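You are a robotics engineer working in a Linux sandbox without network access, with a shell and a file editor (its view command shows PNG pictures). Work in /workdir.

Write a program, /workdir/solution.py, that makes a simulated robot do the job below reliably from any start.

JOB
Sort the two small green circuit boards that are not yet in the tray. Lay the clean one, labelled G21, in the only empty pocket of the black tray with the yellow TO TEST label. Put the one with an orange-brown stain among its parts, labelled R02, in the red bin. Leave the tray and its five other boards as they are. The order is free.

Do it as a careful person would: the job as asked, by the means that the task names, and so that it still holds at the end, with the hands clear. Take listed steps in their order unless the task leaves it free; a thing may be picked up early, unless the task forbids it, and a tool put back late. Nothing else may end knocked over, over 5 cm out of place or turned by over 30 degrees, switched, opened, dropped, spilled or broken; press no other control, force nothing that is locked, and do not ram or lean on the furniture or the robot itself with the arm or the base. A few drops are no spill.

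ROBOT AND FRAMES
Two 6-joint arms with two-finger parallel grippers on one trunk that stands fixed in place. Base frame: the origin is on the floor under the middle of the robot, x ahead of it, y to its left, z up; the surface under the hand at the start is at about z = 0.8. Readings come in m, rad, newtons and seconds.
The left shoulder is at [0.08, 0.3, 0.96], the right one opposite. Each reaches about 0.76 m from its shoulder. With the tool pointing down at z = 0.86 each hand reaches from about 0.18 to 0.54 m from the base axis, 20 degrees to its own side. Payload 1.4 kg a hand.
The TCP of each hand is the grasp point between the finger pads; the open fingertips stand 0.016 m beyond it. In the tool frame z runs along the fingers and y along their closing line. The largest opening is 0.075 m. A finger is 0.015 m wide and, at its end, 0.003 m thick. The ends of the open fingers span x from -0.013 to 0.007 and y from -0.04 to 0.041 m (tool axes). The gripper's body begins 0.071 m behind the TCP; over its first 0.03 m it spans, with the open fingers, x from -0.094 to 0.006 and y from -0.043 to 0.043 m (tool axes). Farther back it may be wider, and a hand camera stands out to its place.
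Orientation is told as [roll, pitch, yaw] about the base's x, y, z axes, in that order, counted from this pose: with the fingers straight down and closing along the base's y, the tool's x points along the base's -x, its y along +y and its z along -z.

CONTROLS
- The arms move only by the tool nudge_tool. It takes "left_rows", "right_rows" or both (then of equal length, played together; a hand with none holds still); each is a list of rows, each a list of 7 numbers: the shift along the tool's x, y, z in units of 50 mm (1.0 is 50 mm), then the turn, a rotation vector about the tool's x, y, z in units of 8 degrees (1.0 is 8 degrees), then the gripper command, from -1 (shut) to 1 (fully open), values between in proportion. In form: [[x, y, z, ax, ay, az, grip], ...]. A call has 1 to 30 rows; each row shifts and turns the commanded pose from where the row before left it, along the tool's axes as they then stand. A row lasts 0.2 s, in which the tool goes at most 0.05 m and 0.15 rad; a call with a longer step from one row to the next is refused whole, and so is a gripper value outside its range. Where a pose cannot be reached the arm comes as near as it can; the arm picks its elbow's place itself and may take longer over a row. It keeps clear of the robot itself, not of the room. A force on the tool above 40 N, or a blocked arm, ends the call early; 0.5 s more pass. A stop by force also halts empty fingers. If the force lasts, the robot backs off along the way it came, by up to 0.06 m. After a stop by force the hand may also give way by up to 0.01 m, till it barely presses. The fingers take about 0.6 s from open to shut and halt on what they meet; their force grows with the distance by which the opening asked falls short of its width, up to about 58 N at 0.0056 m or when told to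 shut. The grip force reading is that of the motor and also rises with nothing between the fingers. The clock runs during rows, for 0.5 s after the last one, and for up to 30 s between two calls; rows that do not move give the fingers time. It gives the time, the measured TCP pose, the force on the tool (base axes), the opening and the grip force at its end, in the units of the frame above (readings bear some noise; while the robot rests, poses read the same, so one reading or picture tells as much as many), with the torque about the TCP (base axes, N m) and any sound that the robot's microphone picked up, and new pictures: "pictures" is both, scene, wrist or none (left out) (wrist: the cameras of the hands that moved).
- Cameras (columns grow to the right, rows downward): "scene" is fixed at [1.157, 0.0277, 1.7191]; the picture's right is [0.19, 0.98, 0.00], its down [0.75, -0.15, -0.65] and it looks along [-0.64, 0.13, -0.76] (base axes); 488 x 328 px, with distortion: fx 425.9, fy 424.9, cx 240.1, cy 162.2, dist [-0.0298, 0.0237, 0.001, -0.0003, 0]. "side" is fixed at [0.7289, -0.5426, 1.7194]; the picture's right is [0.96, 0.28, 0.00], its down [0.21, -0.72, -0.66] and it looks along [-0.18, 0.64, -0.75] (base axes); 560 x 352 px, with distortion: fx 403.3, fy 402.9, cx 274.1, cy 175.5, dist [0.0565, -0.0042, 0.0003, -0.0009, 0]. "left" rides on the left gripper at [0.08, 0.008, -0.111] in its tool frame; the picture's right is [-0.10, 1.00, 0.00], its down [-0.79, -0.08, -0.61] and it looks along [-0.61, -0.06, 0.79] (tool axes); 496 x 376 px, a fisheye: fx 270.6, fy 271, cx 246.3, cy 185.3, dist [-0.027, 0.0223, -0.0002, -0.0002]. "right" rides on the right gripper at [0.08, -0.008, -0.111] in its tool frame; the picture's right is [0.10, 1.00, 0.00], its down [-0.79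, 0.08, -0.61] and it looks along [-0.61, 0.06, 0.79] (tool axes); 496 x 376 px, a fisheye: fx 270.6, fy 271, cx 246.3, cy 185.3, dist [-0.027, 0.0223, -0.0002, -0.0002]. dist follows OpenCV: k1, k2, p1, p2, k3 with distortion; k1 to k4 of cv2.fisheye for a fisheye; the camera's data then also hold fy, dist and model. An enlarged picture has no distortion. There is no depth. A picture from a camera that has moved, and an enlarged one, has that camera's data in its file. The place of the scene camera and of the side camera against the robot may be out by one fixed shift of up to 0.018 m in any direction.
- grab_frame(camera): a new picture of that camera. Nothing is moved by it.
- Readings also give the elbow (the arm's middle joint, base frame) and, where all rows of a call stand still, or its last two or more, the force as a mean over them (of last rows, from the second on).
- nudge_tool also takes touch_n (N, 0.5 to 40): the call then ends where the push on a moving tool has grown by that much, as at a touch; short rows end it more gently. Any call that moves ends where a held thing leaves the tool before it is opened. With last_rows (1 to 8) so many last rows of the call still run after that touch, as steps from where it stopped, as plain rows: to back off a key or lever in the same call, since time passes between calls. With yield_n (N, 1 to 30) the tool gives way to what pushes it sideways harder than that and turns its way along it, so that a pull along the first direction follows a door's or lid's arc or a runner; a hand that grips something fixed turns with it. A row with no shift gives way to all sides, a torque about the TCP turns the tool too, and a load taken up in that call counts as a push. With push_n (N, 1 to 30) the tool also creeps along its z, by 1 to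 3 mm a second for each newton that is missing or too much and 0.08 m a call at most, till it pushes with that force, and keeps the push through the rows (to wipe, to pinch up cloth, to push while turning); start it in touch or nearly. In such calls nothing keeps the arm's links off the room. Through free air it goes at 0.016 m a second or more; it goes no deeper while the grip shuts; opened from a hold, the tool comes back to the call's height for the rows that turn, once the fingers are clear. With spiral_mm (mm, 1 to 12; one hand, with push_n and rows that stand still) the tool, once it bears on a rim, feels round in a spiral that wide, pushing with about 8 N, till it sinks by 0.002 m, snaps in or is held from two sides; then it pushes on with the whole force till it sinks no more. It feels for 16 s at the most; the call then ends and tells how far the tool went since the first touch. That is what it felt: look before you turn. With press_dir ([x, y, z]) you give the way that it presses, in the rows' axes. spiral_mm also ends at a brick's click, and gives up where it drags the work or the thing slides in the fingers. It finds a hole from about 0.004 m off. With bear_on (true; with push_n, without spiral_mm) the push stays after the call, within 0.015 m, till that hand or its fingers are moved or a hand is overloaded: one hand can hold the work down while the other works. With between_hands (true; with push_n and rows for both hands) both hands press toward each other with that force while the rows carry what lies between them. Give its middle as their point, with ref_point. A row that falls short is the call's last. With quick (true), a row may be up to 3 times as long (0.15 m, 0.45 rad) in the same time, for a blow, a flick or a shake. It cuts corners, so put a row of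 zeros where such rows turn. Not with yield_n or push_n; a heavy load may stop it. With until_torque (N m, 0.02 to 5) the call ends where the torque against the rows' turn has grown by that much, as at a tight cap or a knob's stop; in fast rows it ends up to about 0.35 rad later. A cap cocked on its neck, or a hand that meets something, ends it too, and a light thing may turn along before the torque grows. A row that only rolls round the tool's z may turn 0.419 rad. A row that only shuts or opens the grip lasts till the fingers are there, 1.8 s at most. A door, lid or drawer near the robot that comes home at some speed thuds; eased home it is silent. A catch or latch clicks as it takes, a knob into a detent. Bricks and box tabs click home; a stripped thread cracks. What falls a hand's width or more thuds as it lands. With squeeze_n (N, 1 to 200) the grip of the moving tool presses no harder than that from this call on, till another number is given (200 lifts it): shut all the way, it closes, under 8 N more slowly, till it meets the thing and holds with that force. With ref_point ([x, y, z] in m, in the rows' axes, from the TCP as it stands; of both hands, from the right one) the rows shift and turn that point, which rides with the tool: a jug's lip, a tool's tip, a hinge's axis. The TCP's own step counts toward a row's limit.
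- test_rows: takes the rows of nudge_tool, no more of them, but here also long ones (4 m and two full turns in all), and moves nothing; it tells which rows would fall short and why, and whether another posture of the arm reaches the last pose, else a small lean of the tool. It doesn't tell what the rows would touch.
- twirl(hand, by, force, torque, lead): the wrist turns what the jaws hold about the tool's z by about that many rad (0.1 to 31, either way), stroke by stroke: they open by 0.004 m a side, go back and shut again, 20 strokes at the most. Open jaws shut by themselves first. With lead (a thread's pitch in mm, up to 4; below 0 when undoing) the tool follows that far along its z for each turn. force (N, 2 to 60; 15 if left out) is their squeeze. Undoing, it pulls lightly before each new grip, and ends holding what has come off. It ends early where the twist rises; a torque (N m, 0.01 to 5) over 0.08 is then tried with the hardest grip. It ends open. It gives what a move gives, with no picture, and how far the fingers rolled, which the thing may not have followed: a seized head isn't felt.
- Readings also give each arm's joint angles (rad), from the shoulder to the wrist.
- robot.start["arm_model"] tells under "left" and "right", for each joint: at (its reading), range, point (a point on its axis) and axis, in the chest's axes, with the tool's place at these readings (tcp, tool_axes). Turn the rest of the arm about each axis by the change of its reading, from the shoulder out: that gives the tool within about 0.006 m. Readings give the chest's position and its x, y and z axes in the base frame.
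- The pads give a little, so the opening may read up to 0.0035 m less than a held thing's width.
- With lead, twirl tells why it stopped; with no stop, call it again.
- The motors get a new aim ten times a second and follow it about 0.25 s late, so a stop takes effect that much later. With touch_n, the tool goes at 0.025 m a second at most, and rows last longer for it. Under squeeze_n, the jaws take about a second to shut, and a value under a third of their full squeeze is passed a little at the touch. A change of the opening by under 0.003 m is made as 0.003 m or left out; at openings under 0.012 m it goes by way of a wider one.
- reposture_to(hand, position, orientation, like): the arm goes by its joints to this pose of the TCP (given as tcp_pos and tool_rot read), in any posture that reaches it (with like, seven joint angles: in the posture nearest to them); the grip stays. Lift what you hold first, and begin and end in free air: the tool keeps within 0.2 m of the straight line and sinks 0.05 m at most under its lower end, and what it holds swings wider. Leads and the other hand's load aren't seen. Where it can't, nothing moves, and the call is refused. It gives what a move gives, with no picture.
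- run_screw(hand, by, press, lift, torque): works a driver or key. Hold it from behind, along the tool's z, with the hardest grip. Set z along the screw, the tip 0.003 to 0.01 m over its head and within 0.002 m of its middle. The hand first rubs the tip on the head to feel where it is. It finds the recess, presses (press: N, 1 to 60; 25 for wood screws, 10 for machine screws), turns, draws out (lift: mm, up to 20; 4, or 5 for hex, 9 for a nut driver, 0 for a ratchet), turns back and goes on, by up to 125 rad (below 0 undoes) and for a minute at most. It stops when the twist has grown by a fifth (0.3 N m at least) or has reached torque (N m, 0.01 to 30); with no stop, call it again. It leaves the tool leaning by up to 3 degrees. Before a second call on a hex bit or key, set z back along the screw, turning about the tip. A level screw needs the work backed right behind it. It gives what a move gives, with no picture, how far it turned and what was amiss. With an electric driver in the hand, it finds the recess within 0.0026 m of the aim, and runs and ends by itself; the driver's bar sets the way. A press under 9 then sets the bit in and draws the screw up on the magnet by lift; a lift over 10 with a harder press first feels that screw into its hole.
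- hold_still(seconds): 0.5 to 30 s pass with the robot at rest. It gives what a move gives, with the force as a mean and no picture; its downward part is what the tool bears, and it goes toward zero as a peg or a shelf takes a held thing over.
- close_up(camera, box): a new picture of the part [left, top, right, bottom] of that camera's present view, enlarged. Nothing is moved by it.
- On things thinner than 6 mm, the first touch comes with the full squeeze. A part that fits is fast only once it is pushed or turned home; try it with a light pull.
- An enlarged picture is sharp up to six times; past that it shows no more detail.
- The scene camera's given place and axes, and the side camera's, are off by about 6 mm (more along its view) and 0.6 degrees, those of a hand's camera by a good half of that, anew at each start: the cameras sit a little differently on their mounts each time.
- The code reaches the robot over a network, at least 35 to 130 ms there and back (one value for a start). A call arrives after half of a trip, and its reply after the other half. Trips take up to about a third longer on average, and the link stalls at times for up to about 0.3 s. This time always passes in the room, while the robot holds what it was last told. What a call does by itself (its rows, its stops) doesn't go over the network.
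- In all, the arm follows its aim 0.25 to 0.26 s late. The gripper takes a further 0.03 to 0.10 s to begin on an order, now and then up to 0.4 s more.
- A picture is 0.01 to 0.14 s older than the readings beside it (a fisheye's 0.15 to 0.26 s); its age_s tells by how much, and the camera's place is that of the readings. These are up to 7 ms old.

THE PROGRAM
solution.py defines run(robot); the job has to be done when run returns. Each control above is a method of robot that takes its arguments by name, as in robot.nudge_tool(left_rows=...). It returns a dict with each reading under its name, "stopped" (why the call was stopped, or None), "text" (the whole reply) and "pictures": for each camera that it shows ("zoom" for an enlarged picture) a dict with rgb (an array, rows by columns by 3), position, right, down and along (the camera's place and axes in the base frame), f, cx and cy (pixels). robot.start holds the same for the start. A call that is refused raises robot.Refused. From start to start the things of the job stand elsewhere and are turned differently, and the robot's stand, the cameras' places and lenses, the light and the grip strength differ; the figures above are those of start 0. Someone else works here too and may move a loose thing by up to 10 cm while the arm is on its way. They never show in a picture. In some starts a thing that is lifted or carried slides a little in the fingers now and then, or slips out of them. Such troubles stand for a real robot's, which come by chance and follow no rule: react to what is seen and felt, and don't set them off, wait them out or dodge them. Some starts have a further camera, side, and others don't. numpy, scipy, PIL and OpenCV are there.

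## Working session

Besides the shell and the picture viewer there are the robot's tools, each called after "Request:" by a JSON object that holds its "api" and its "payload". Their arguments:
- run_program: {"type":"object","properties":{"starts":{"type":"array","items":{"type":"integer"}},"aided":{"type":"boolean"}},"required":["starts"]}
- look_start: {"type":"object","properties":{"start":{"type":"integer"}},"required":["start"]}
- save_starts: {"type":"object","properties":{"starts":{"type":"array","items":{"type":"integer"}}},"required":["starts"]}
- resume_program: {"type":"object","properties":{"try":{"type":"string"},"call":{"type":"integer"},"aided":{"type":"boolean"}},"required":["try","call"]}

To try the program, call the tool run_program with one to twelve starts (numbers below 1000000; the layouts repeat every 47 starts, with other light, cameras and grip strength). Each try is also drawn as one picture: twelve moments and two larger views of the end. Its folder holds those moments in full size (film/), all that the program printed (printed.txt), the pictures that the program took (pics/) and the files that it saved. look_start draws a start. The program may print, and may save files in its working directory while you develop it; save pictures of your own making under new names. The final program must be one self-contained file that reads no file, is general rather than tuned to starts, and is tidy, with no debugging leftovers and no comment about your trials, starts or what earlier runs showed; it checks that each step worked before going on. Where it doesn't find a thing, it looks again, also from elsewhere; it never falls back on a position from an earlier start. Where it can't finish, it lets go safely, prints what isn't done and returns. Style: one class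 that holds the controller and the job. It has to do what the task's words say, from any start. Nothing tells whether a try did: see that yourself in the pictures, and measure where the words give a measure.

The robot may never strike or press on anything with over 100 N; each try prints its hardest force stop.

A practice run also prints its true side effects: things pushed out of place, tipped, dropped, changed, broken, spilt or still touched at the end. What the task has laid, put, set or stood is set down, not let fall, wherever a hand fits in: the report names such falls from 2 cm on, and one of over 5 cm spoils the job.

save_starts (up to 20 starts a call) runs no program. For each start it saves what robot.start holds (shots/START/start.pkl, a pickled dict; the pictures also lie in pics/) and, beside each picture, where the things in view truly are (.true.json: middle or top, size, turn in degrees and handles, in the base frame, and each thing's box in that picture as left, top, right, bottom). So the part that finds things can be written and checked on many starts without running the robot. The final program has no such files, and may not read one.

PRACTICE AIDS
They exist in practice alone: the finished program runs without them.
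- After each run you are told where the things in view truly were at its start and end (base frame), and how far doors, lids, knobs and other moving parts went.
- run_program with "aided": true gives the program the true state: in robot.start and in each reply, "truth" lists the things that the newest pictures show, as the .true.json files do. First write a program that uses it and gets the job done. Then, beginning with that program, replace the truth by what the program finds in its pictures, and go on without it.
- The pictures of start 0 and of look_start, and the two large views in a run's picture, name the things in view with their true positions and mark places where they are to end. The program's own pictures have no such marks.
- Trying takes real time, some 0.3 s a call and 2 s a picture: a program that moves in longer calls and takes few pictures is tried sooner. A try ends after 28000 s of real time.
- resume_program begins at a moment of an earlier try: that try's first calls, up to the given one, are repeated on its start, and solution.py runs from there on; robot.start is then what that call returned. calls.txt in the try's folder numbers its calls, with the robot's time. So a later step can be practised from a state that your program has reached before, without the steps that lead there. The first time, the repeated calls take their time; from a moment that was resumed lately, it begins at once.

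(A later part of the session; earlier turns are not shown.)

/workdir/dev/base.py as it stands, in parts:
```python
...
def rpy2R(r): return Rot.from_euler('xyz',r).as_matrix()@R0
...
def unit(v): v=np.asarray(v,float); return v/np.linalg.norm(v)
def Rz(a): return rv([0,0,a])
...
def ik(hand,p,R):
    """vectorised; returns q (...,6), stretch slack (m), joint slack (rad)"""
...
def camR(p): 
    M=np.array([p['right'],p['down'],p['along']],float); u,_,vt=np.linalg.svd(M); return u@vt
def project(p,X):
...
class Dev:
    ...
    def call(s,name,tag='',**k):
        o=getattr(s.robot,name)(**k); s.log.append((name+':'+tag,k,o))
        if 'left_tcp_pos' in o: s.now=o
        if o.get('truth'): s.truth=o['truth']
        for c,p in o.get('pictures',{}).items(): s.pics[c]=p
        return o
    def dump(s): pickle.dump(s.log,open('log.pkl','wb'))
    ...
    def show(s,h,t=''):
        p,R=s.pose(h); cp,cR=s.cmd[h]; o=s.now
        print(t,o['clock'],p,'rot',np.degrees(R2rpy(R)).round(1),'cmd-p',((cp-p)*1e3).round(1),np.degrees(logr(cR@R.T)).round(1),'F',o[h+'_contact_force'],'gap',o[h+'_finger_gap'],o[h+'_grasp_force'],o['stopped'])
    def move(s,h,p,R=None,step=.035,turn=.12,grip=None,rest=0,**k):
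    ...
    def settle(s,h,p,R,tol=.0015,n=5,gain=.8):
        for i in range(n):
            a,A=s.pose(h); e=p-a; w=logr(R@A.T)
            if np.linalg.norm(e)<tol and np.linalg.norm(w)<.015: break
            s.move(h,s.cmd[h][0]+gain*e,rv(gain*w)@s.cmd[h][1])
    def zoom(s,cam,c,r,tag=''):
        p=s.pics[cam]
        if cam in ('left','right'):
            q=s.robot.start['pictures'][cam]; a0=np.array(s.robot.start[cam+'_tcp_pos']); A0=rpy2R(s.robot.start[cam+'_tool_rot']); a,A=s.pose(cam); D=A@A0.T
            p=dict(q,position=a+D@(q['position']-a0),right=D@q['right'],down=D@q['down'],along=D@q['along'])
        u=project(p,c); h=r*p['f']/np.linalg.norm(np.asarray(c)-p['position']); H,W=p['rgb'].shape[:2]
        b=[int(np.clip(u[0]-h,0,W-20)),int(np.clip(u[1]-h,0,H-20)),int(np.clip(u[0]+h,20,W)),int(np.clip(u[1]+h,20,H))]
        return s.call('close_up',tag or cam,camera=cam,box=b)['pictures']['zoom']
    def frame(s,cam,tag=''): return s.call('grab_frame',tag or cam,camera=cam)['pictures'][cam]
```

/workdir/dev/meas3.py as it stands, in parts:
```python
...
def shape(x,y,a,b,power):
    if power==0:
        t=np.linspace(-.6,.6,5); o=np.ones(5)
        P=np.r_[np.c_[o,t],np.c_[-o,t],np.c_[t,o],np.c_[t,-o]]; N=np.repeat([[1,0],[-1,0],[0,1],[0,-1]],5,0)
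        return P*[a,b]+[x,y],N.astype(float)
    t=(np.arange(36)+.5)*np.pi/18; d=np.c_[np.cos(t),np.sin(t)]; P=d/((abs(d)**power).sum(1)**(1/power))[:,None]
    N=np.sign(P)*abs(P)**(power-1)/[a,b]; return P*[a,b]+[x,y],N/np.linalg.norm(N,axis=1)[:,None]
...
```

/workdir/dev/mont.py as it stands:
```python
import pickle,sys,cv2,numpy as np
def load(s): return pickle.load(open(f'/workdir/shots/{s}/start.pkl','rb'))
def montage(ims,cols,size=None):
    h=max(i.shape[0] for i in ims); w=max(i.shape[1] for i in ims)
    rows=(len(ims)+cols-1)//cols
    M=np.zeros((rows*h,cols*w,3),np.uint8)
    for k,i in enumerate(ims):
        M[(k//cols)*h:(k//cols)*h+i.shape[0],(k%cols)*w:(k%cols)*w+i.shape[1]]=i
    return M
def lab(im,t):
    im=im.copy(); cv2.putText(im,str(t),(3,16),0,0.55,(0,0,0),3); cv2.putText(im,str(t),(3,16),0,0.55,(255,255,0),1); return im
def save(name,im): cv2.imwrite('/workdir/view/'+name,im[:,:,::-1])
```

```bash
cd /workdir; grep -v '^\[{\|^left\|^right\|^chest' runs/006_start3/printed.txt | sed "s/'centre': //; s/'yaw': //; s/'tilt': //; s/  */ /g" | cut -c1-190; python3 -c "
import sys,pickle; sys.path.insert(0,'dev')
from mont import *
L=pickle.load(open('runs/006_start3/log.pkl','rb'))
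z=[]
for i,(n,k,o) in enumerate(L):
    if n=='grab_frame:left': z+=[o['pictures']['left']['rgb'],L[i+1][2]['pictures']['zoom']['rgb'],L[i+2][2]['pictures']['zoom']['rgb']]
save('z.png',montage(z,3))
"
```

```text
edge 3.6 [0.3334 0.2561 0.8746] rot [ 0. 0.4 -2.2] cmd-p [-1.4 -0.9 1.4] [-0. -0.4 0.2] F [4.4, 0.3, -0.3] gap 0.075 0.0 None
 see edge [0.3419 0.2539 0.7982] [ -1.2 -1.2 -91. ] 0.92 0.83 in tool [-9.2 -1.8 76.3] [ -0.8 -1.2 -88.8] truth {[0.338, 0.255, 0.805], -92.0, 0}
 5.9 [0.3368 0.2555 0.8288] rot [-1.1 1.2 -1.1] cmd-p [-2.6 0.2 -2.4] [-0.2 0.6 0.4] F [-3.5, -0.8, 0.4] gap 0.075 0.1 None
 see edge [0.3357 0.2484 0.7939] [ -0.1 0.4 -85. ] 0.0 0.52 in tool [ 0.3 -6.4 35.1] [ 1.2 1.4 -83.9] truth {[0.377, 0.199, 0.805], -95.0, 0}
 7.8 [0.3307 0.2497 0.821 ] rot [0.4 0. 4.9] cmd-p [-3.8 -2.6 -6.5] [0.2 0.2 0.2] F [3.3, 2.5, 4.5] gap 0.075 0.0 None
down 15.1 8.8 [0.3308 0.2494 0.8205] rot [0.3 0. 4.9] cmd-p [ -3.9 -2.3 -14. ] [0.3 0.2 0.2] F [3.6, 1.8, 10.9] gap 0.0747 0.1 None
down 14.8 9.9 [0.3308 0.249 0.8202] rot [0.2 0. 4.9] cmd-p [ -3.9 -1.9 -16.7] [0.4 0.2 0.2] F [2.9, 2.6, 14.8] gap 0.0747 0.1 None
down 14.7 10.9 [0.3309 0.2488 0.8201] rot [0.1 0. 4.9] cmd-p [ -4. -1.7 -19.6] [0.5 0.2 0.2] F [1.4, 2.6, 15.1] gap 0.0747 0.1 None
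down 14.3 12.0 [0.331 0.2484 0.8197] rot [-0.1 0. 4.9] cmd-p [ -4.1 -1.3 -22.2] [0.7 0.2 0.2] F [3.0, 3.3, 17.9] gap 0.0747 0.0 None
down 14.0 13.0 [0.331 0.2479 0.8194] rot [-0.2 -0.1 4.9] cmd-p [ -4.1 -0.8 -24.9] [0.8 0.4 0.2] F [2.7, 3.1, 18.1] gap 0.0745 0.1 None
down 13.7 14.0 [0.3311 0.2475 0.8191] rot [-0.4 -0.1 4.9] cmd-p [ -4.2 -0.4 -27.6] [1. 0.4 0.2] F [1.4, 3.5, 21.2] gap 0.0745 0.1 None
 see edge [0.331 0.2261 0.7952] [ 0.9 -0.5 -72.5] 0.06 0.54 in tool [ 1.9 -21.2 24.1] [ 0.8 -0.1 -77.4] truth {[0.377, 0.196, 0.805], -94.0, 0}
shut 20.0 [0.3344 0.2254 0.8179] rot [-6.2 -0.7 5.5] cmd-p [ -7.5 21.7 -26.4] [ 6.7 1.5 -0.4] F [-1.9, -0.9, 18.6] gap 0.0145 15.7 None
 see edge [0.357 0.2519 0.787 ] [ 0.8 0.7 -121.9] 0.0 0.55 in tool [-24.6 27.4 28.4] [ -3.5 5.2 -127.6] truth {[0.379, 0.199, 0.805], -94.0, 0}
up 21.8 [0.322 0.2451 0.8388] rot [0.4 1.1 5.3] cmd-p [4.9 2. 2.7] [ 0.3 -0.9 -0.3] F [3.2, 0.1, -2.4] gap 0.0 41.0 None
 see edge [0.3429 0.2685 0.8303] [ 0.1 0. -122.1] 0.05 0.59 in tool [-23.1 21.3 8.3] [ 1.2 0.4 -127.4] truth {[0.37, 0.204, 0.805], -100.0, 0}
back 24.1 [0.3286 0.2442 0.8148] rot [ 0.1 -0.1 5.3] cmd-p [ -1.7 2.9 -23.3] [ 0.5 0.3 -0.2] F [-1.0, -0.5, 17.1] gap 0.0 40.9 None
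speaker 31.0 [0.4034 0.2086 0.8792] rot [ 0.4 -19.9 -76.6] cmd-p [ 1.2 -1.3 0.3] [-0.2 0.3 -0.5] F [-3.5, 0.4, -0.3] gap 0.042 0.1 None
 see speaker [0.3818 0.1769 0.8013] [ -2. -1.1 -76.4] 0.88 0.86 in tool [ 2.2 -28.9 81.8] [-2.3 18.8 0. ] truth {[0.382, 0.185, 0.805], -77.0, 0}
 34.2 [0.4034 0.2007 0.834 ] rot [ -2.3 -21.1 -75.5] cmd-p [-0.7 -2.8 -3. ] [-0.3 0.8 -0.2] F [-2.0, 1.0, 1.1] gap 0.042 0.1 None
 see speaker [0.3823 0.1772 0.8016] [ -2.2 -1.2 -76.8] 0.89 0.79 in tool [ -4.7 -24.9 37.5] [-0.2 19.9 -0.5] truth {[0.382, 0.185, 0.805], -77.0, 0}
 35.2 [0.4042 0.2 0.8275] rot [ -3. -20.9 -75.4] cmd-p [ 0.3 -2.4 -2. ] [-0.3 0.1 -0.5] F [-1.1, 0.3, 0.4] gap 0.042 0.1 None
down 7.3 36.3 [0.4071 0.1991 0.8225] rot [ -2.5 -21.2 -75.7] cmd-p [-2.6 -1.5 -5. ] [-0.2 0.7 -0.4] F [-0.1, 0.6, 1.9] gap 0.042 0.0 None
down 5.5 37.3 [0.4073 0.1992 0.8207] rot [ -2.5 -21.2 -75.6] cmd-p [-2.8 -1.6 -6.2] [-0.2 0.7 -0.4] F [1.1, 0.1, 3.1] gap 0.042 0.0 None
down 5.3 38.4 [0.4073 0.1993 0.8205] rot [ -2.5 -21.2 -75.6] cmd-p [-2.8 -1.7 -9. ] [-0.2 0.7 -0.4] F [-0.1, 1.5, 4.3] gap 0.042 0.0 None
down 5.1 39.4 [0.4073 0.1993 0.8203] rot [ -2.5 -21.2 -75.6] cmd-p [ -2.8 -1.7 -11.8] [-0.2 0.7 -0.4] F [-0.6, 1.0, 5.9] gap 0.042 0.3 None
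 see speaker [0.3826 0.1778 0.8015] [ -2. -1.2 -76.6] 0.86 0.71 in tool [ -6.9 -28.3 24.1] [ 0.3 20. -0.1] truth {[0.382, 0.185, 0.805], -77.0, 0}
shut 41.7 [0.4091 0.1973 0.8207] rot [ -2.1 -21.8 -75.8] cmd-p [ -4.6 0.3 -12.2] [ 0.3 1.1 -0.4] F [0.5, 2.2, 5.8] gap 0.024 16.0 None
 see speaker [0.3863 0.1773 0.8014] [ -2.1 -1. -76.8] 0.83 0.79 in tool [ -5.7 -26.2 24.1] [-0.2 20.8 -0.3] truth {[0.386, 0.185, 0.805], -78.0, 0}
up 44.5 [0.402 0.1991 0.853 ] rot [ -4. -20.8 -75.4] cmd-p [ 2.5 -1.5 5.5] [-0.2 -0.8 -0.1] F [-3.6, 2.8, -2.4] gap 0.024 16.1 None
 see speaker [0.3784 0.1795 0.8347] [ -3.8 0.2 -76.8] 0.78 0.76 in tool [ -5.7 -26.2 23.6] [-0. 21. 0.] truth {[0.378, 0.187, 0.838], -78.0, 2}
back 46.8 [0.4082 0.1972 0.8208] rot [ -2.6 -21.5 -75.6] cmd-p [ -3.7 0.4 -12.3] [ 0.1 0.6 -0.4] F [-1.9, -0.4, 7.9] gap 0.024 15.7 None
STOP None ['left hand out of reach, approached as far as the arm can: row 9 (row 9: joint 6 at its end (1 is at the shoulder); short by 0.001 m and 0.087 rad)', "left joints allow a turn abo
step 51.6 [0.3945 0.1825 0.8711] rot [ -1.5 -22.3 -131.6] cmd-p [0. 0. 0.] [0. 0. 0.] F [-4.2, 1.2, -0.1] gap 0.072 0.1 None
 see step [0.3749 0.1782 0.8022] [ -2.1 -0.6 -73. ] 0.85 0.9 in tool [ 11.2 -10. 70.2] [17.9 9.6 60.5] truth {[0.385, 0.184, 0.805], -74.0, 0}
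STOP None ['left hand out of reach, approached as far as the arm can: row 1 (row 1: joint 6 at its end (1 is at the shoulder); short by 0.002 m and 0.105 rad)', "left joints allow a turn abo
STOP None ['left hand out of reach, approached as far as the arm can: row 1 (row 1: joint 6 at its end (1 is at the shoulder); short by 0.002 m and 0.105 rad)', "left joints allow a turn abo
STOP None ['left hand out of reach, approached as far as the arm can: row 1 (row 1: joint 6 at its end (1 is at the shoulder); short by 0.002 m and 0.105 rad)', "left joints allow a turn abo
 54.4 [0.3942 0.18 0.871 ] rot [ -1.6 -21.9 -132.3] cmd-p [0. 0. 0.] [0. 0. 0.] F [-2.3, 0.6, -0.1] gap 0.072 0.0 None
 see step [0.3751 0.1784 0.8019] [ -2.2 -0.6 -72.9] 0.88 0.88 in tool [ 12.7 -11.1 69.7] [17.6 9. 61.1] truth {[0.385, 0.184, 0.805], -74.0, 0}
STOP None ['left hand out of reach, approached as far as the arm can: row 1 (row 1: joint 6 at its end (1 is at the shoulder); short by 0.003 m and 0.122 rad)', "left joints allow a turn abo
STOP None ['left hand out of reach, approached as far as the arm can: row 1 (row 1: joint 6 at its end (1 is at the shoulder); short by 0.003 m and 0.122 rad)', "left joints allow a turn abo
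 56.3 [0.3936 0.1778 0.8711] rot [ -1.7 -21.6 -132.9] cmd-p [0. 0. 0.] [0. 0. 0.] F [-2.4, 0.8, -0.2] gap 0.072 0.0 None
down 53.6 57.4 [0.3959 0.1762 0.866 ] rot [ -1.2 -21.3 -133.2] cmd-p [-2.3 1.6 -2.9] [0.1 0.5 0.1] F [-0.5, 0.6, 2.1] gap 0.072 0.0 None
down 49.9 58.4 [0.3958 0.1766 0.8623] rot [ -1.4 -21.4 -133.1] cmd-p [-2.2 1.2 -2.2] [0.1 0.3 0.1] F [-0.2, -0.2, 1.4] gap 0.072 0.1 None
down 47.5 59.5 [0.3955 0.1766 0.8599] rot [ -1.3 -21.4 -133.1] cmd-p [-1.9 1.2 -2.8] [0.1 0.4 0. ] F [-0.9, 1.2, 1.8] gap 0.072 0.1 None
down 44.9 60.5 [0.3956 0.1768 0.8573] rot [ -1.3 -21.4 -133.1] cmd-p [-2. 1. -3.2] [0.1 0.4 0. ] F [-0.6, 0.3, 1.2] gap 0.072 0.0 None
down 41.2 61.5 [0.3957 0.1765 0.8536] rot [ -1.3 -21.4 -133.1] cmd-p [-2.1 1.3 -2.5] [0.1 0.4 0. ] F [-1.0, 0.3, 1.0] gap 0.072 0.0 None
down 38.6 62.6 [0.3961 0.1762 0.851 ] rot [ -1.3 -21.3 -133.1] cmd-p [-2.5 1.6 -2.9] [0. 0.4 0. ] F [-0.1, 0.4, 0.8] gap 0.072 0.0 None
 see step [0.3759 0.179 0.8017] [ -2.1 -0.6 -72.9] 0.85 0.87 in tool [ 6.9 -15.5 50.6] [17.2 8.7 61.8] truth {[0.385, 0.184, 0.805], -74.0, 0}
shut 68.1 [0.3947 0.1767 0.848 ] rot [ -1.6 -21.3 -133.1] cmd-p [-1.1 1.1 0.1] [-0.2 0.2 0.2] F [-1.1, -0.3, 0.6] gap 0.0 0.0 None
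 see step [0.3756 0.1789 0.8017] [ -2.2 -0.5 -72.9] 0.87 0.84 in tool [ 6.2 -14.1 47.7] [17.2 8.5 61.9] truth {[0.385, 0.184, 0.805], -74.0, 0}
up 70.0 [0.3919 0.1778 0.8907] rot [ -2.7 -21.8 -132.8] cmd-p [1.7 0. 7.4] [-0.5 -0.9 0.3] F [0.4, 1.2, -2.3] gap 0.0 0.1 None
 see step [0.3672 0.1542 0.8424] [ 0.1 0.9 -151.5] 0.07 0.51 in tool [-13.7 0.7 57.6] [ -4.5 22.4 -19.1] truth {[0.385, 0.184, 0.805], -74.0, 0}
back 72.3 [0.3948 0.1766 0.8511] rot [ -1.3 -21.2 -133.3] cmd-p [-1.2 1.2 -3. ] [-0.1 0.5 0.3] F [-0.3, 0.5, 1.8] gap 0.0 0.0 None
edge35 80.1 [0.3696 0.1804 0.8685] rot [ 0.4 -34.8 15. ] cmd-p [ 1.3 -0.4 2.9] [-0.3 -0.3 0.8] F [-3.1, 1.9, 0.4] gap 0.075 0.1 None
 see edge35 [0.3911 0.1868 0.799 ] [ -1.5 -0.7 -73.7] 0.89 0.82 in tool [21.2 0.1 69.9] [-36.3 -0.2 -88.5] truth {[0.385, 0.184, 0.805], -74.0, 0}
 82.4 [0.3785 0.1829 0.8268] rot [ -0.5 -33.9 16.4] cmd-p [-2.1 1.1 -2.6] [-0.7 0.5 0.4] F [-0.8, -1.3, 2.5] gap 0.075 0.1 None
 see edge35 [0.392 0.1893 0.7996] [ -1.4 -0.9 -73.6] 0.88 0.86 in tool [ 2.9 2.6 30.8] [-35.4 -0.2 -89.5] truth {[0.385, 0.184, 0.805], -74.0, 0}
 83.5 [0.3777 0.1851 0.8194] rot [ -1.1 -33.3 17. ] cmd-p [-1.5 1. -1.5] [-0.5 0.3 0.4] F [-1.1, 0.3, 2.5] gap 0.075 0.2 None
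down 6.6 84.6 [0.3779 0.1852 0.8134] rot [ -1.2 -33.4 17. ] cmd-p [-1.7 0.9 -3.5] [-0.4 0.4 0.4] F [-1.3, -1.2, 4.8] gap 0.075 0.0 None
down 6.5 85.6 [0.3779 0.1852 0.8133] rot [ -1.2 -33.4 17. ] cmd-p [-1.7 0.9 -6.4] [-0.4 0.4 0.4] F [-1.1, -1.0, 7.3] gap 0.075 0.0 None
down 6.3 86.7 [0.378 0.1853 0.8131] rot [ -1.2 -33.5 17. ] cmd-p [-1.8 0.8 -9.2] [-0.5 0.5 0.4] F [-2.2, -1.2, 10.0] gap 0.075 0.1 None
down 6.1 87.7 [0.3779 0.1852 0.8129] rot [ -1.1 -33.7 16.9] cmd-p [ -1.7 0.9 -12. ] [-0.6 0.7 0.5] F [-4.8, -1.7, 12.7] gap 0.075 0.0 None
down 5.6 88.8 [0.378 0.1851 0.8124] rot [ -1. -33.8 16.9] cmd-p [ -1.8 1. -14.5] [-0.7 0.7 0.4] F [-6.4, 0.2, 15.4] gap 0.075 0.0 None
down 5.4 89.8 [0.3781 0.1851 0.8122] rot [ -0.9 -33.8 16.9] cmd-p [ -1.9 1. -17.3] [-0.8 0.7 0.4] F [-8.9, -0.3, 20.0] gap 0.075 0.1 None
 see edge35 [0.3924 0.1896 0.7986] [ -1.5 -0.7 -73.6] 0.9 0.84 in tool [-4.9 0.4 19.7] [-35.4 0. -90. ] truth {[0.385, 0.184, 0.805], -74.0, 0}
shut 93.2 [0.3799 0.1838 0.8122] rot [ -1. -34.4 16.3] cmd-p [ -3.7 2.3 -17.3] [-0.8 1.3 1.1] F [-7.9, -2.5, 19.5] gap 0.0553 15.6 None
 see edge35 [0.3927 0.1885 0.7985] [ -1.7 -0.7 -73.8] 0.9 0.79 in tool [-3.5 1.3 18.9] [-36. 0.4 -89.7] truth {[0.385, 0.184, 0.805], -75.0, 0}
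up 95.1 [0.3725 0.188 0.8389] rot [ 0. -32.1 16.2] cmd-p [ 3.7 -1.9 6. ] [-1. -1.2 0.6] F [-0.8, 0.0, -2.7] gap 0.055 16.0 None
 see edge35 [0.3964 0.2111 0.8378] [ 3.8 -2.8 82.5] 0.19 0.54 in tool [-24.3 15.5 16.5] [33.4 9.9 68.2] truth {[0.377, 0.188, 0.83], -74.0, 2}
 100.0 [0.6098 0.1556 0.9568] rot [ 0.3 -34.7 -15.5] cmd-p [0.2 4.4 3.2] [-0.3 -0.2 0.3] F [-9.3, 1.8, -2.6] gap 0.055 15.8 None
p_force: 0.2
heard: thud
```

View /workdir/view/z.png

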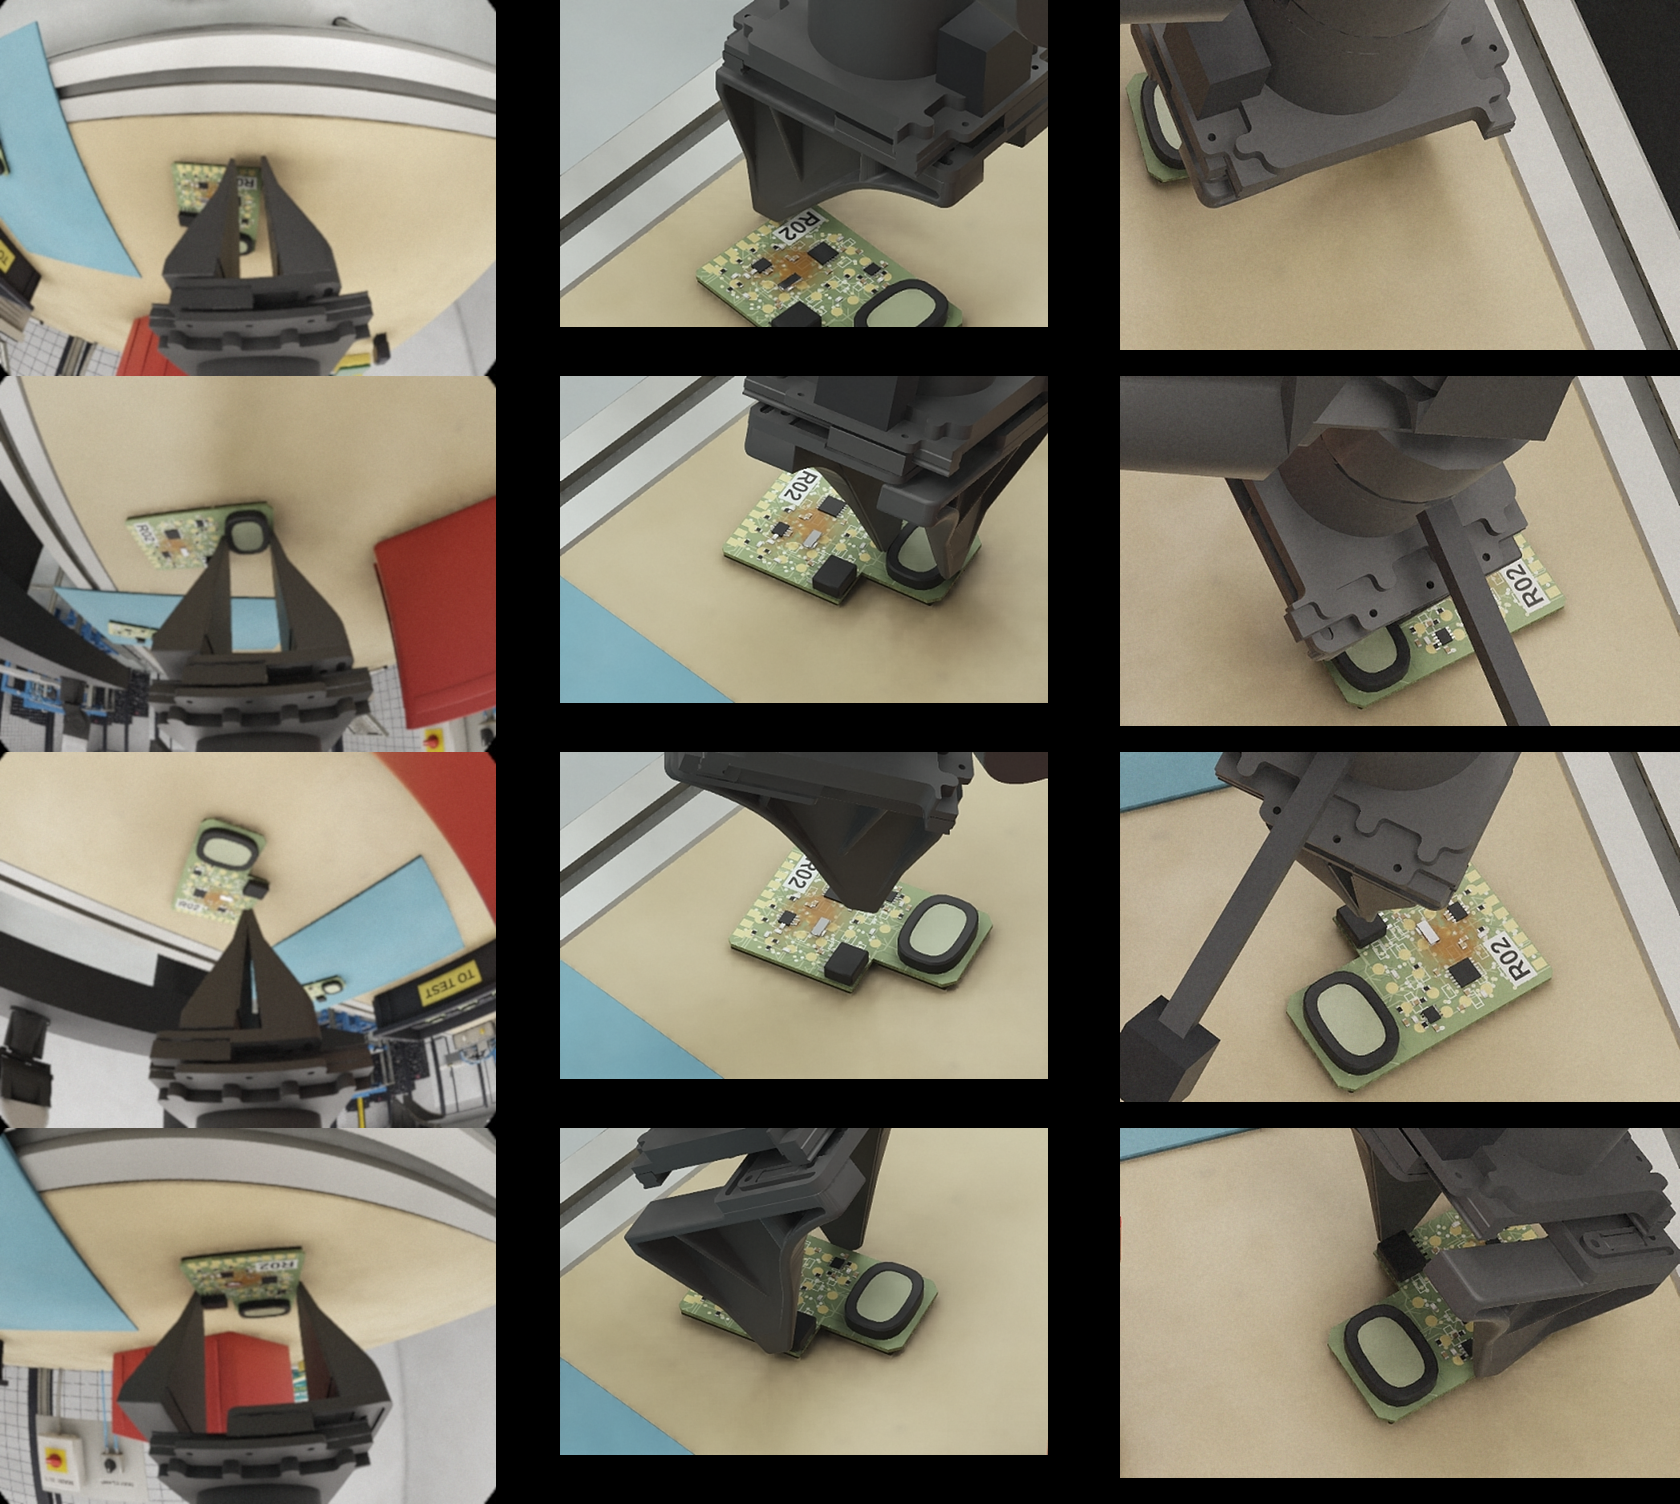

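```bash
cd /workdir
cat > solution.py <<'E'
import sys; sys.path.insert(0,'/workdir/dev')
from vis import *
def run(robot):
  s=Dev(robot); h='left'
  try:
    s.move('right',[.25,-.4,1.0]); s.move(h,[.4,.3,1.0])
    P=np.array([.52,.16,1.08]); e=unit(s.pics['scene']['position']-P-[-.05,0,.05]); z=unit(np.cross([0,1,0],e)); z*=np.sign(z[0]); y=np.cross(z,-e); R=np.c_[-e,y,z]
    for a,g in ((0,1),(np.pi/2,1),(-np.pi/2,1),(0,.5),(0,-1)):
        Q=R@Rz(a); p=P+R@[-.044,0,0]-Q@[-.044,0,0]; print(ik(h,p,Q)); s.move(h,p,Q,grip=g,rest=3); s.settle(h,p,Q,n=2); s.show(h)
        s.zoom('scene',p+Q@[-.03,0,-.04],.08); s.zoom('scene',p+Q@[-.03,0,-.13],.18); s.frame(h); s.call('close_up','fing',camera=h,box=[150,100,350,250])
  finally: s.dump()
E
```

```text
(no output)
```

Request:
{"api": "run_program", "payload": {"starts": [2]}}

```text
start 2: the program ran to its end; ended at 29 s after 33 calls; force stops 0; side effects: none; picture: runs/007_start2/film.png
truly, at the start (base frame, m): circuit board middle [0.58, -0.081, 0.808], turned -118.0 degrees; feed tray free pocket top [0.546, -0.248, 0.832], turned 180.0 degrees; circuit board middle [0.441, 0.13, 0.805], turned -117.0 degrees; reject bin middle [0.747, 0.222, 0.862], turned -69.0 degrees; circuit board middle [0.547, -0.352, 0.837], turned 180.0 degrees; small board tray middle [0.62, -0.3, 0.832], turned 180.0 degrees; circuit board middle [0.62, -0.351, 0.837], turned -180.0 degrees; circuit board middle [0.62, -0.248, 0.837], turned 180.0 degrees; rework mat middle [0.53, -0.05, 0.801], turned -180.0 degrees; circuit board middle [0.693, -0.351, 0.837], turned -180.0 degrees; circuit board middle [0.694, -0.249, 0.837], turned 180.0 degrees; nest brush middle [0.77, 0.43, 0.824], turned -168.0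 degrees
truly, at the end (base frame, m): circuit board middle [0.58, -0.081, 0.808], turned -118.0 degrees; feed tray free pocket top [0.546, -0.248, 0.832], turned 180.0 degrees; circuit board middle [0.441, 0.13, 0.805], turned -117.0 degrees; reject bin middle [0.747, 0.222, 0.862], turned -69.0 degrees; circuit board middle [0.547, -0.352, 0.837], turned 180.0 degrees; rework mat middle [0.53, -0.05, 0.801], turned -180.0 degrees; circuit board middle [0.62, -0.351, 0.837], turned -180.0 degrees; small board tray middle [0.62, -0.3, 0.832], turned 180.0 degrees; circuit board middle [0.62, -0.248, 0.837], turned 180.0 degrees; nest brush middle [0.77, 0.43, 0.824], turned -168.0 degrees
(array([0.3453, 0.2652, 1.3079, 0.7591, 1.8256, 0.4345]), np.float64(0.07179515808113018), np.float64(0.7768843227734101))
 8.1 [0.5201 0.1599 1.0801] rot [-12.4 -46.8  16.8] cmd-p [-0.7  0.6  5.1] [-0.1 -1.1  0.3] F [4.7, -0.6, 1.6] gap 0.0751 0.1 None
(array([ 0.3453,  0.2652,  1.3079,  0.7591,  1.8256, -1.1363]), np.float64(0.07179515808113013), np.float64(0.7768843227734097))
 13.3 [0.543  0.2113 1.1046] rot [ 47.4  -8.2 -82.3] cmd-p [-0.8  2.8  3.9] [-0.3 -0.7  0. ] F [8.0, -4.1, 4.8] gap 0.0751 0.0 None
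(array([0.3453, 0.2652, 1.3079, 0.7591, 1.8256, 2.0053]), np.float64(0.07179515808113018), np.float64(0.0537359039422145))
 21.9 [0.554  0.1254 1.1193] rot [-47.8   8.7  97.7] cmd-p [-2.2  0.2  5.7] [-0.  -0.6  0.3] F [2.7, -0.2, 1.9] gap 0.0751 0.2 None
(array([0.3453, 0.2652, 1.3079, 0.7591, 1.8256, 0.4345]), np.float64(0.07179515808113018), np.float64(0.7768843227734101))
 27.1 [0.5191 0.1601 1.0811] rot [-12.4 -47.   16.6] cmd-p [ 1.2 -1.4 -1.8] [0.2 0.1 0.2] F [-0.6, 1.9, -0.1] gap 0.0559 0.1 None
(array([0.3453, 0.2652, 1.3079, 0.7591, 1.8256, 0.4345]), np.float64(0.07179515808113018), np.float64(0.7768843227734101))
 28.9 [0.5192 0.1604 1.0811] rot [-12.5 -46.9  16.7] cmd-p [ 0.8 -0.4 -1.1] [0.  0.1 0.1] F [0.4, 0.6, 0.5] gap 0.0 43.2 None
```

```bash
cd /workdir; cat > dev/meas4.py <<'E'
import sys; sys.path.insert(0,'/workdir/dev')
from vis import *; from mont import *
L=pickle.load(open('runs/007_start2/log.pkl','rb')); ims=[]; Z=[]
for i,(n,k,o) in enumerate(L):
    if 'left_tcp_pos' in o: a,A=np.array(o['left_tcp_pos']),rpy2R(o['left_tool_rot'])
    if n=='close_up:scene': Z.append((a,A,o['pictures']['zoom']))
def view(k,ax,x0,x1,z0,z1,S,st):
    a,A,p=Z[k]; G=np.stack(np.meshgrid(np.arange(x0,x1,1/S),np.arange(z0,z1,1/S)),-1)/1e3
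    X=a+G[...,:1]*A[:,ax]+G[...,1:]*A[:,2]; u=project(p,X).astype(np.float32); o=cv2.remap(p['rgb'],u[...,0],u[...,1],cv2.INTER_CUBIC); o=(255*(o/255.)**.6).astype(np.uint8)
    for x in range(x0,x1,st):
        for z in range(z0,z1,st): cv2.circle(o,(int((x-x0)*S),int((z-z0)*S)),1,(255,0,0) if x and z else (0,255,0),-1)
    return o
save('z.png',montage([view(0,1,-80,80,-110,40,3.5,10),view(2,0,-110,50,-110,40,3.5,10),view(4,0,-110,50,-110,40,3.5,10),view(1,1,-140,140,-280,40,2,20),view(3,0,-160,120,-280,40,2,20),view(5,0,-160,120,-280,40,2,20)],3))
E
python3 dev/meas4.py
```

```text
(no output)
```

View /workdir/view/z.png

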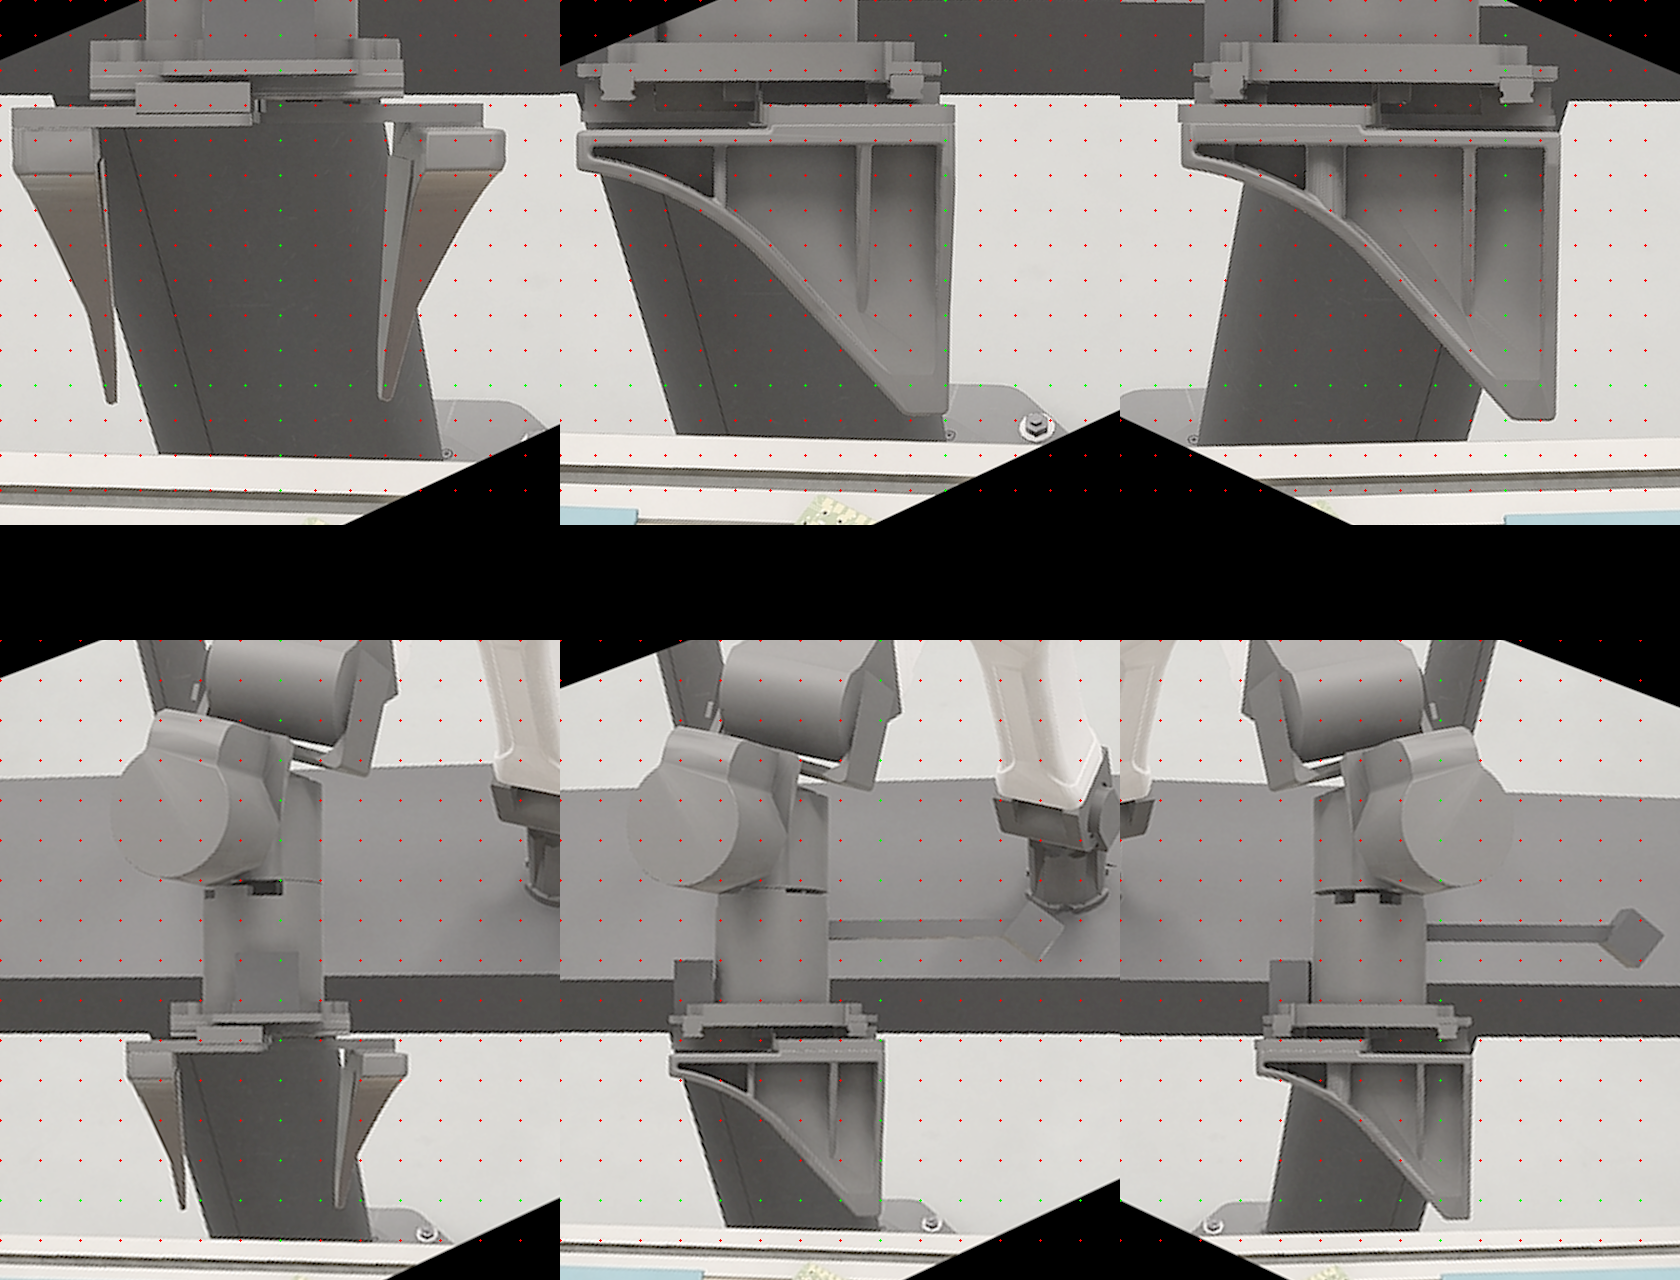

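```bash
cd /workdir
cat > dev/meas5.py <<'E'
import sys; sys.path.insert(0,'/workdir/dev')
from vis import *; from mont import *
def unproject(p,u):
    a=(np.asarray(u,float)-[p['cx'],p['cy']])/[p['f'],p['fy']]; r=np.linalg.norm(a,axis=-1); k=p['dist']; t=r.copy()
    for _ in range(8): t=r/(1+t*t*(k[0]+t*t*(k[1]+t*t*(k[2]+t*t*k[3]))))
    return np.concatenate([a*(np.sin(t)/r)[...,None],np.cos(t)[...,None]],-1)@camR(p)
acc={}
for h in ('left','right'):
  out=[]
  for s in range(34):
    d=load(s); p=d['pictures'][h]; a,A=np.array(d[h+'_tcp_pos']),rpy2R(d[h+'_tool_rot'])
    q=dict(p,position=A.T@(p['position']-a),right=A.T@p['right'],down=A.T@p['down'],along=A.T@p['along'])
    if s<2: print(h,q['position'],q['right'],q['down'],q['along'],p['f'],p['cx'],p['cy'])
    # view on the plane x=6mm : columns y, rows z
    G=np.stack(np.meshgrid(np.arange(-80,80,.2),np.arange(-60,35,.2)),-1); X=np.dstack([np.full(G.shape[:2],6),G])/1e3
    u=project(q,X).astype(np.float32); o=cv2.remap(p['rgb'],u[...,0],u[...,1],cv2.INTER_CUBIC); g=o.mean(2)
    bright=np.median(g[300:400,350:450]); dark=np.median(np.r_[g[100:130,160:190].ravel(),g[100:130,610:640].ravel()]); m=(g<(bright+dark)/2)
    r=[]
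    for sl,sg in ((slice(80,330),-1),(slice(470,720),1)):
        n,l=cv2.connectedComponents(m[:,sl].astype(np.uint8)); k=l==np.bincount(l[100:130][l[100:130]>0]).argmax() if (l[100:130]>0).any() else l<0
        rows=np.nonzero(k.any(1))[0]; top=rows.max() if len(rows) else 0
        prof=[[(np.nonzero(k[max(top-int(dz*5),0)])[0][[0,-1]]+sl.start)*.2-80 if k[max(top-int(dz*5),0)].any() else [np.nan]*2][0] for dz in (2,6,12,18,24,30,40,50)]
        r.append(np.r_[top*.2-60,np.array(prof).ravel()])
    out.append(r)
    if s<3: acc[h,s]=o
  out=np.array(out); ok=(abs(out[:,:,0]-np.median(out[:,:,0]))<8).all(1)&(abs(out[:,0,0]-out[:,1,0])<3)&np.isfinite(out).all((1,2))&(abs(out[:,:,2]-out[:,:,1])<8).all(1)
  print(h,ok.sum()); print(out[ok].mean(0).round(1)); print(out[ok].std(0).round(1)); print('sep',(out[ok,1,1]-out[ok,0,2]).mean(),(out[ok,1,1]-out[ok,0,2]).std())
save('z.png',montage(list(acc.values())[::2],2))
E
python3 dev/meas5.py
```

```text
left [ 0.0801  0.0078 -0.1097] [-0.0981  0.9951 -0.0003] [-0.7861 -0.0776 -0.6132] [-0.6103 -0.06    0.7898] 270.6 246.3 185.3
left [ 0.08    0.0078 -0.1101] [-0.0975  0.9953 -0.0011] [-0.7873 -0.0777 -0.6117] [-0.6089 -0.0588  0.7911] 270.6 246.3 185.3
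left 26
[[ 16.8 -41.3 -37.7 -42.  -35.8 -42.9 -33.2 -43.9 -31.4 -45.6 -30.1 -47.6 -28.9 -51.3 -26.7 -55.4 -23.9]
 [ 16.4  36.6  39.7  35.6  40.4  34.4  41.5  33.2  42.6  32.4  43.6  31.6  45.5  29.7  49.6  28.1  54.3]]
[[3.5 2.9 2.7 2.8 3.  2.8 4.4 2.8 4.1 4.6 3.9 4.2 3.7 3.6 3.2 3.1 4.1]
 [3.5 2.  2.1 1.9 2.1 1.9 2.1 1.8 2.1 1.8 2.1 1.7 2.  3.5 2.  4.3 2.8]]
sep 74.23846153846154 2.761838423820253
right [ 0.0812 -0.0079 -0.1104] [ 0.0962  0.9953 -0.0004] [-0.7862  0.0757 -0.6134] [-0.6104  0.0594  0.7899] 270.6 246.3 185.3
right [ 0.0804 -0.0073 -0.1105] [0.0974 0.9952 0.    ] [-0.7863  0.077  -0.6132] [-0.6103  0.0598  0.79  ] 270.6 246.3 185.3
right 25
[[ 14.9 -40.9 -37.9 -42.3 -36.6 -43.3 -32.1 -45.1 -30.7 -45.4 -30.  -47.3 -28.6 -52.4 -26.5 -56.8 -23.1]
 [ 15.2  35.1  38.5  32.4  41.   28.2  44.8  25.9  44.9  24.8  48.   24.   48.5  20.2  54.6  17.6  58.4]]
[[3.2 1.9 1.8 3.9 2.7 4.  8.  5.5 7.7 3.8 7.4 3.5 7.6 4.7 7.8 4.  7.9]
 [3.2 2.7 2.8 4.5 7.2 7.4 9.4 7.1 8.5 6.6 8.9 6.4 7.4 6.1 6.8 4.8 5.2]]
sep 72.992 2.4109616338714304
```

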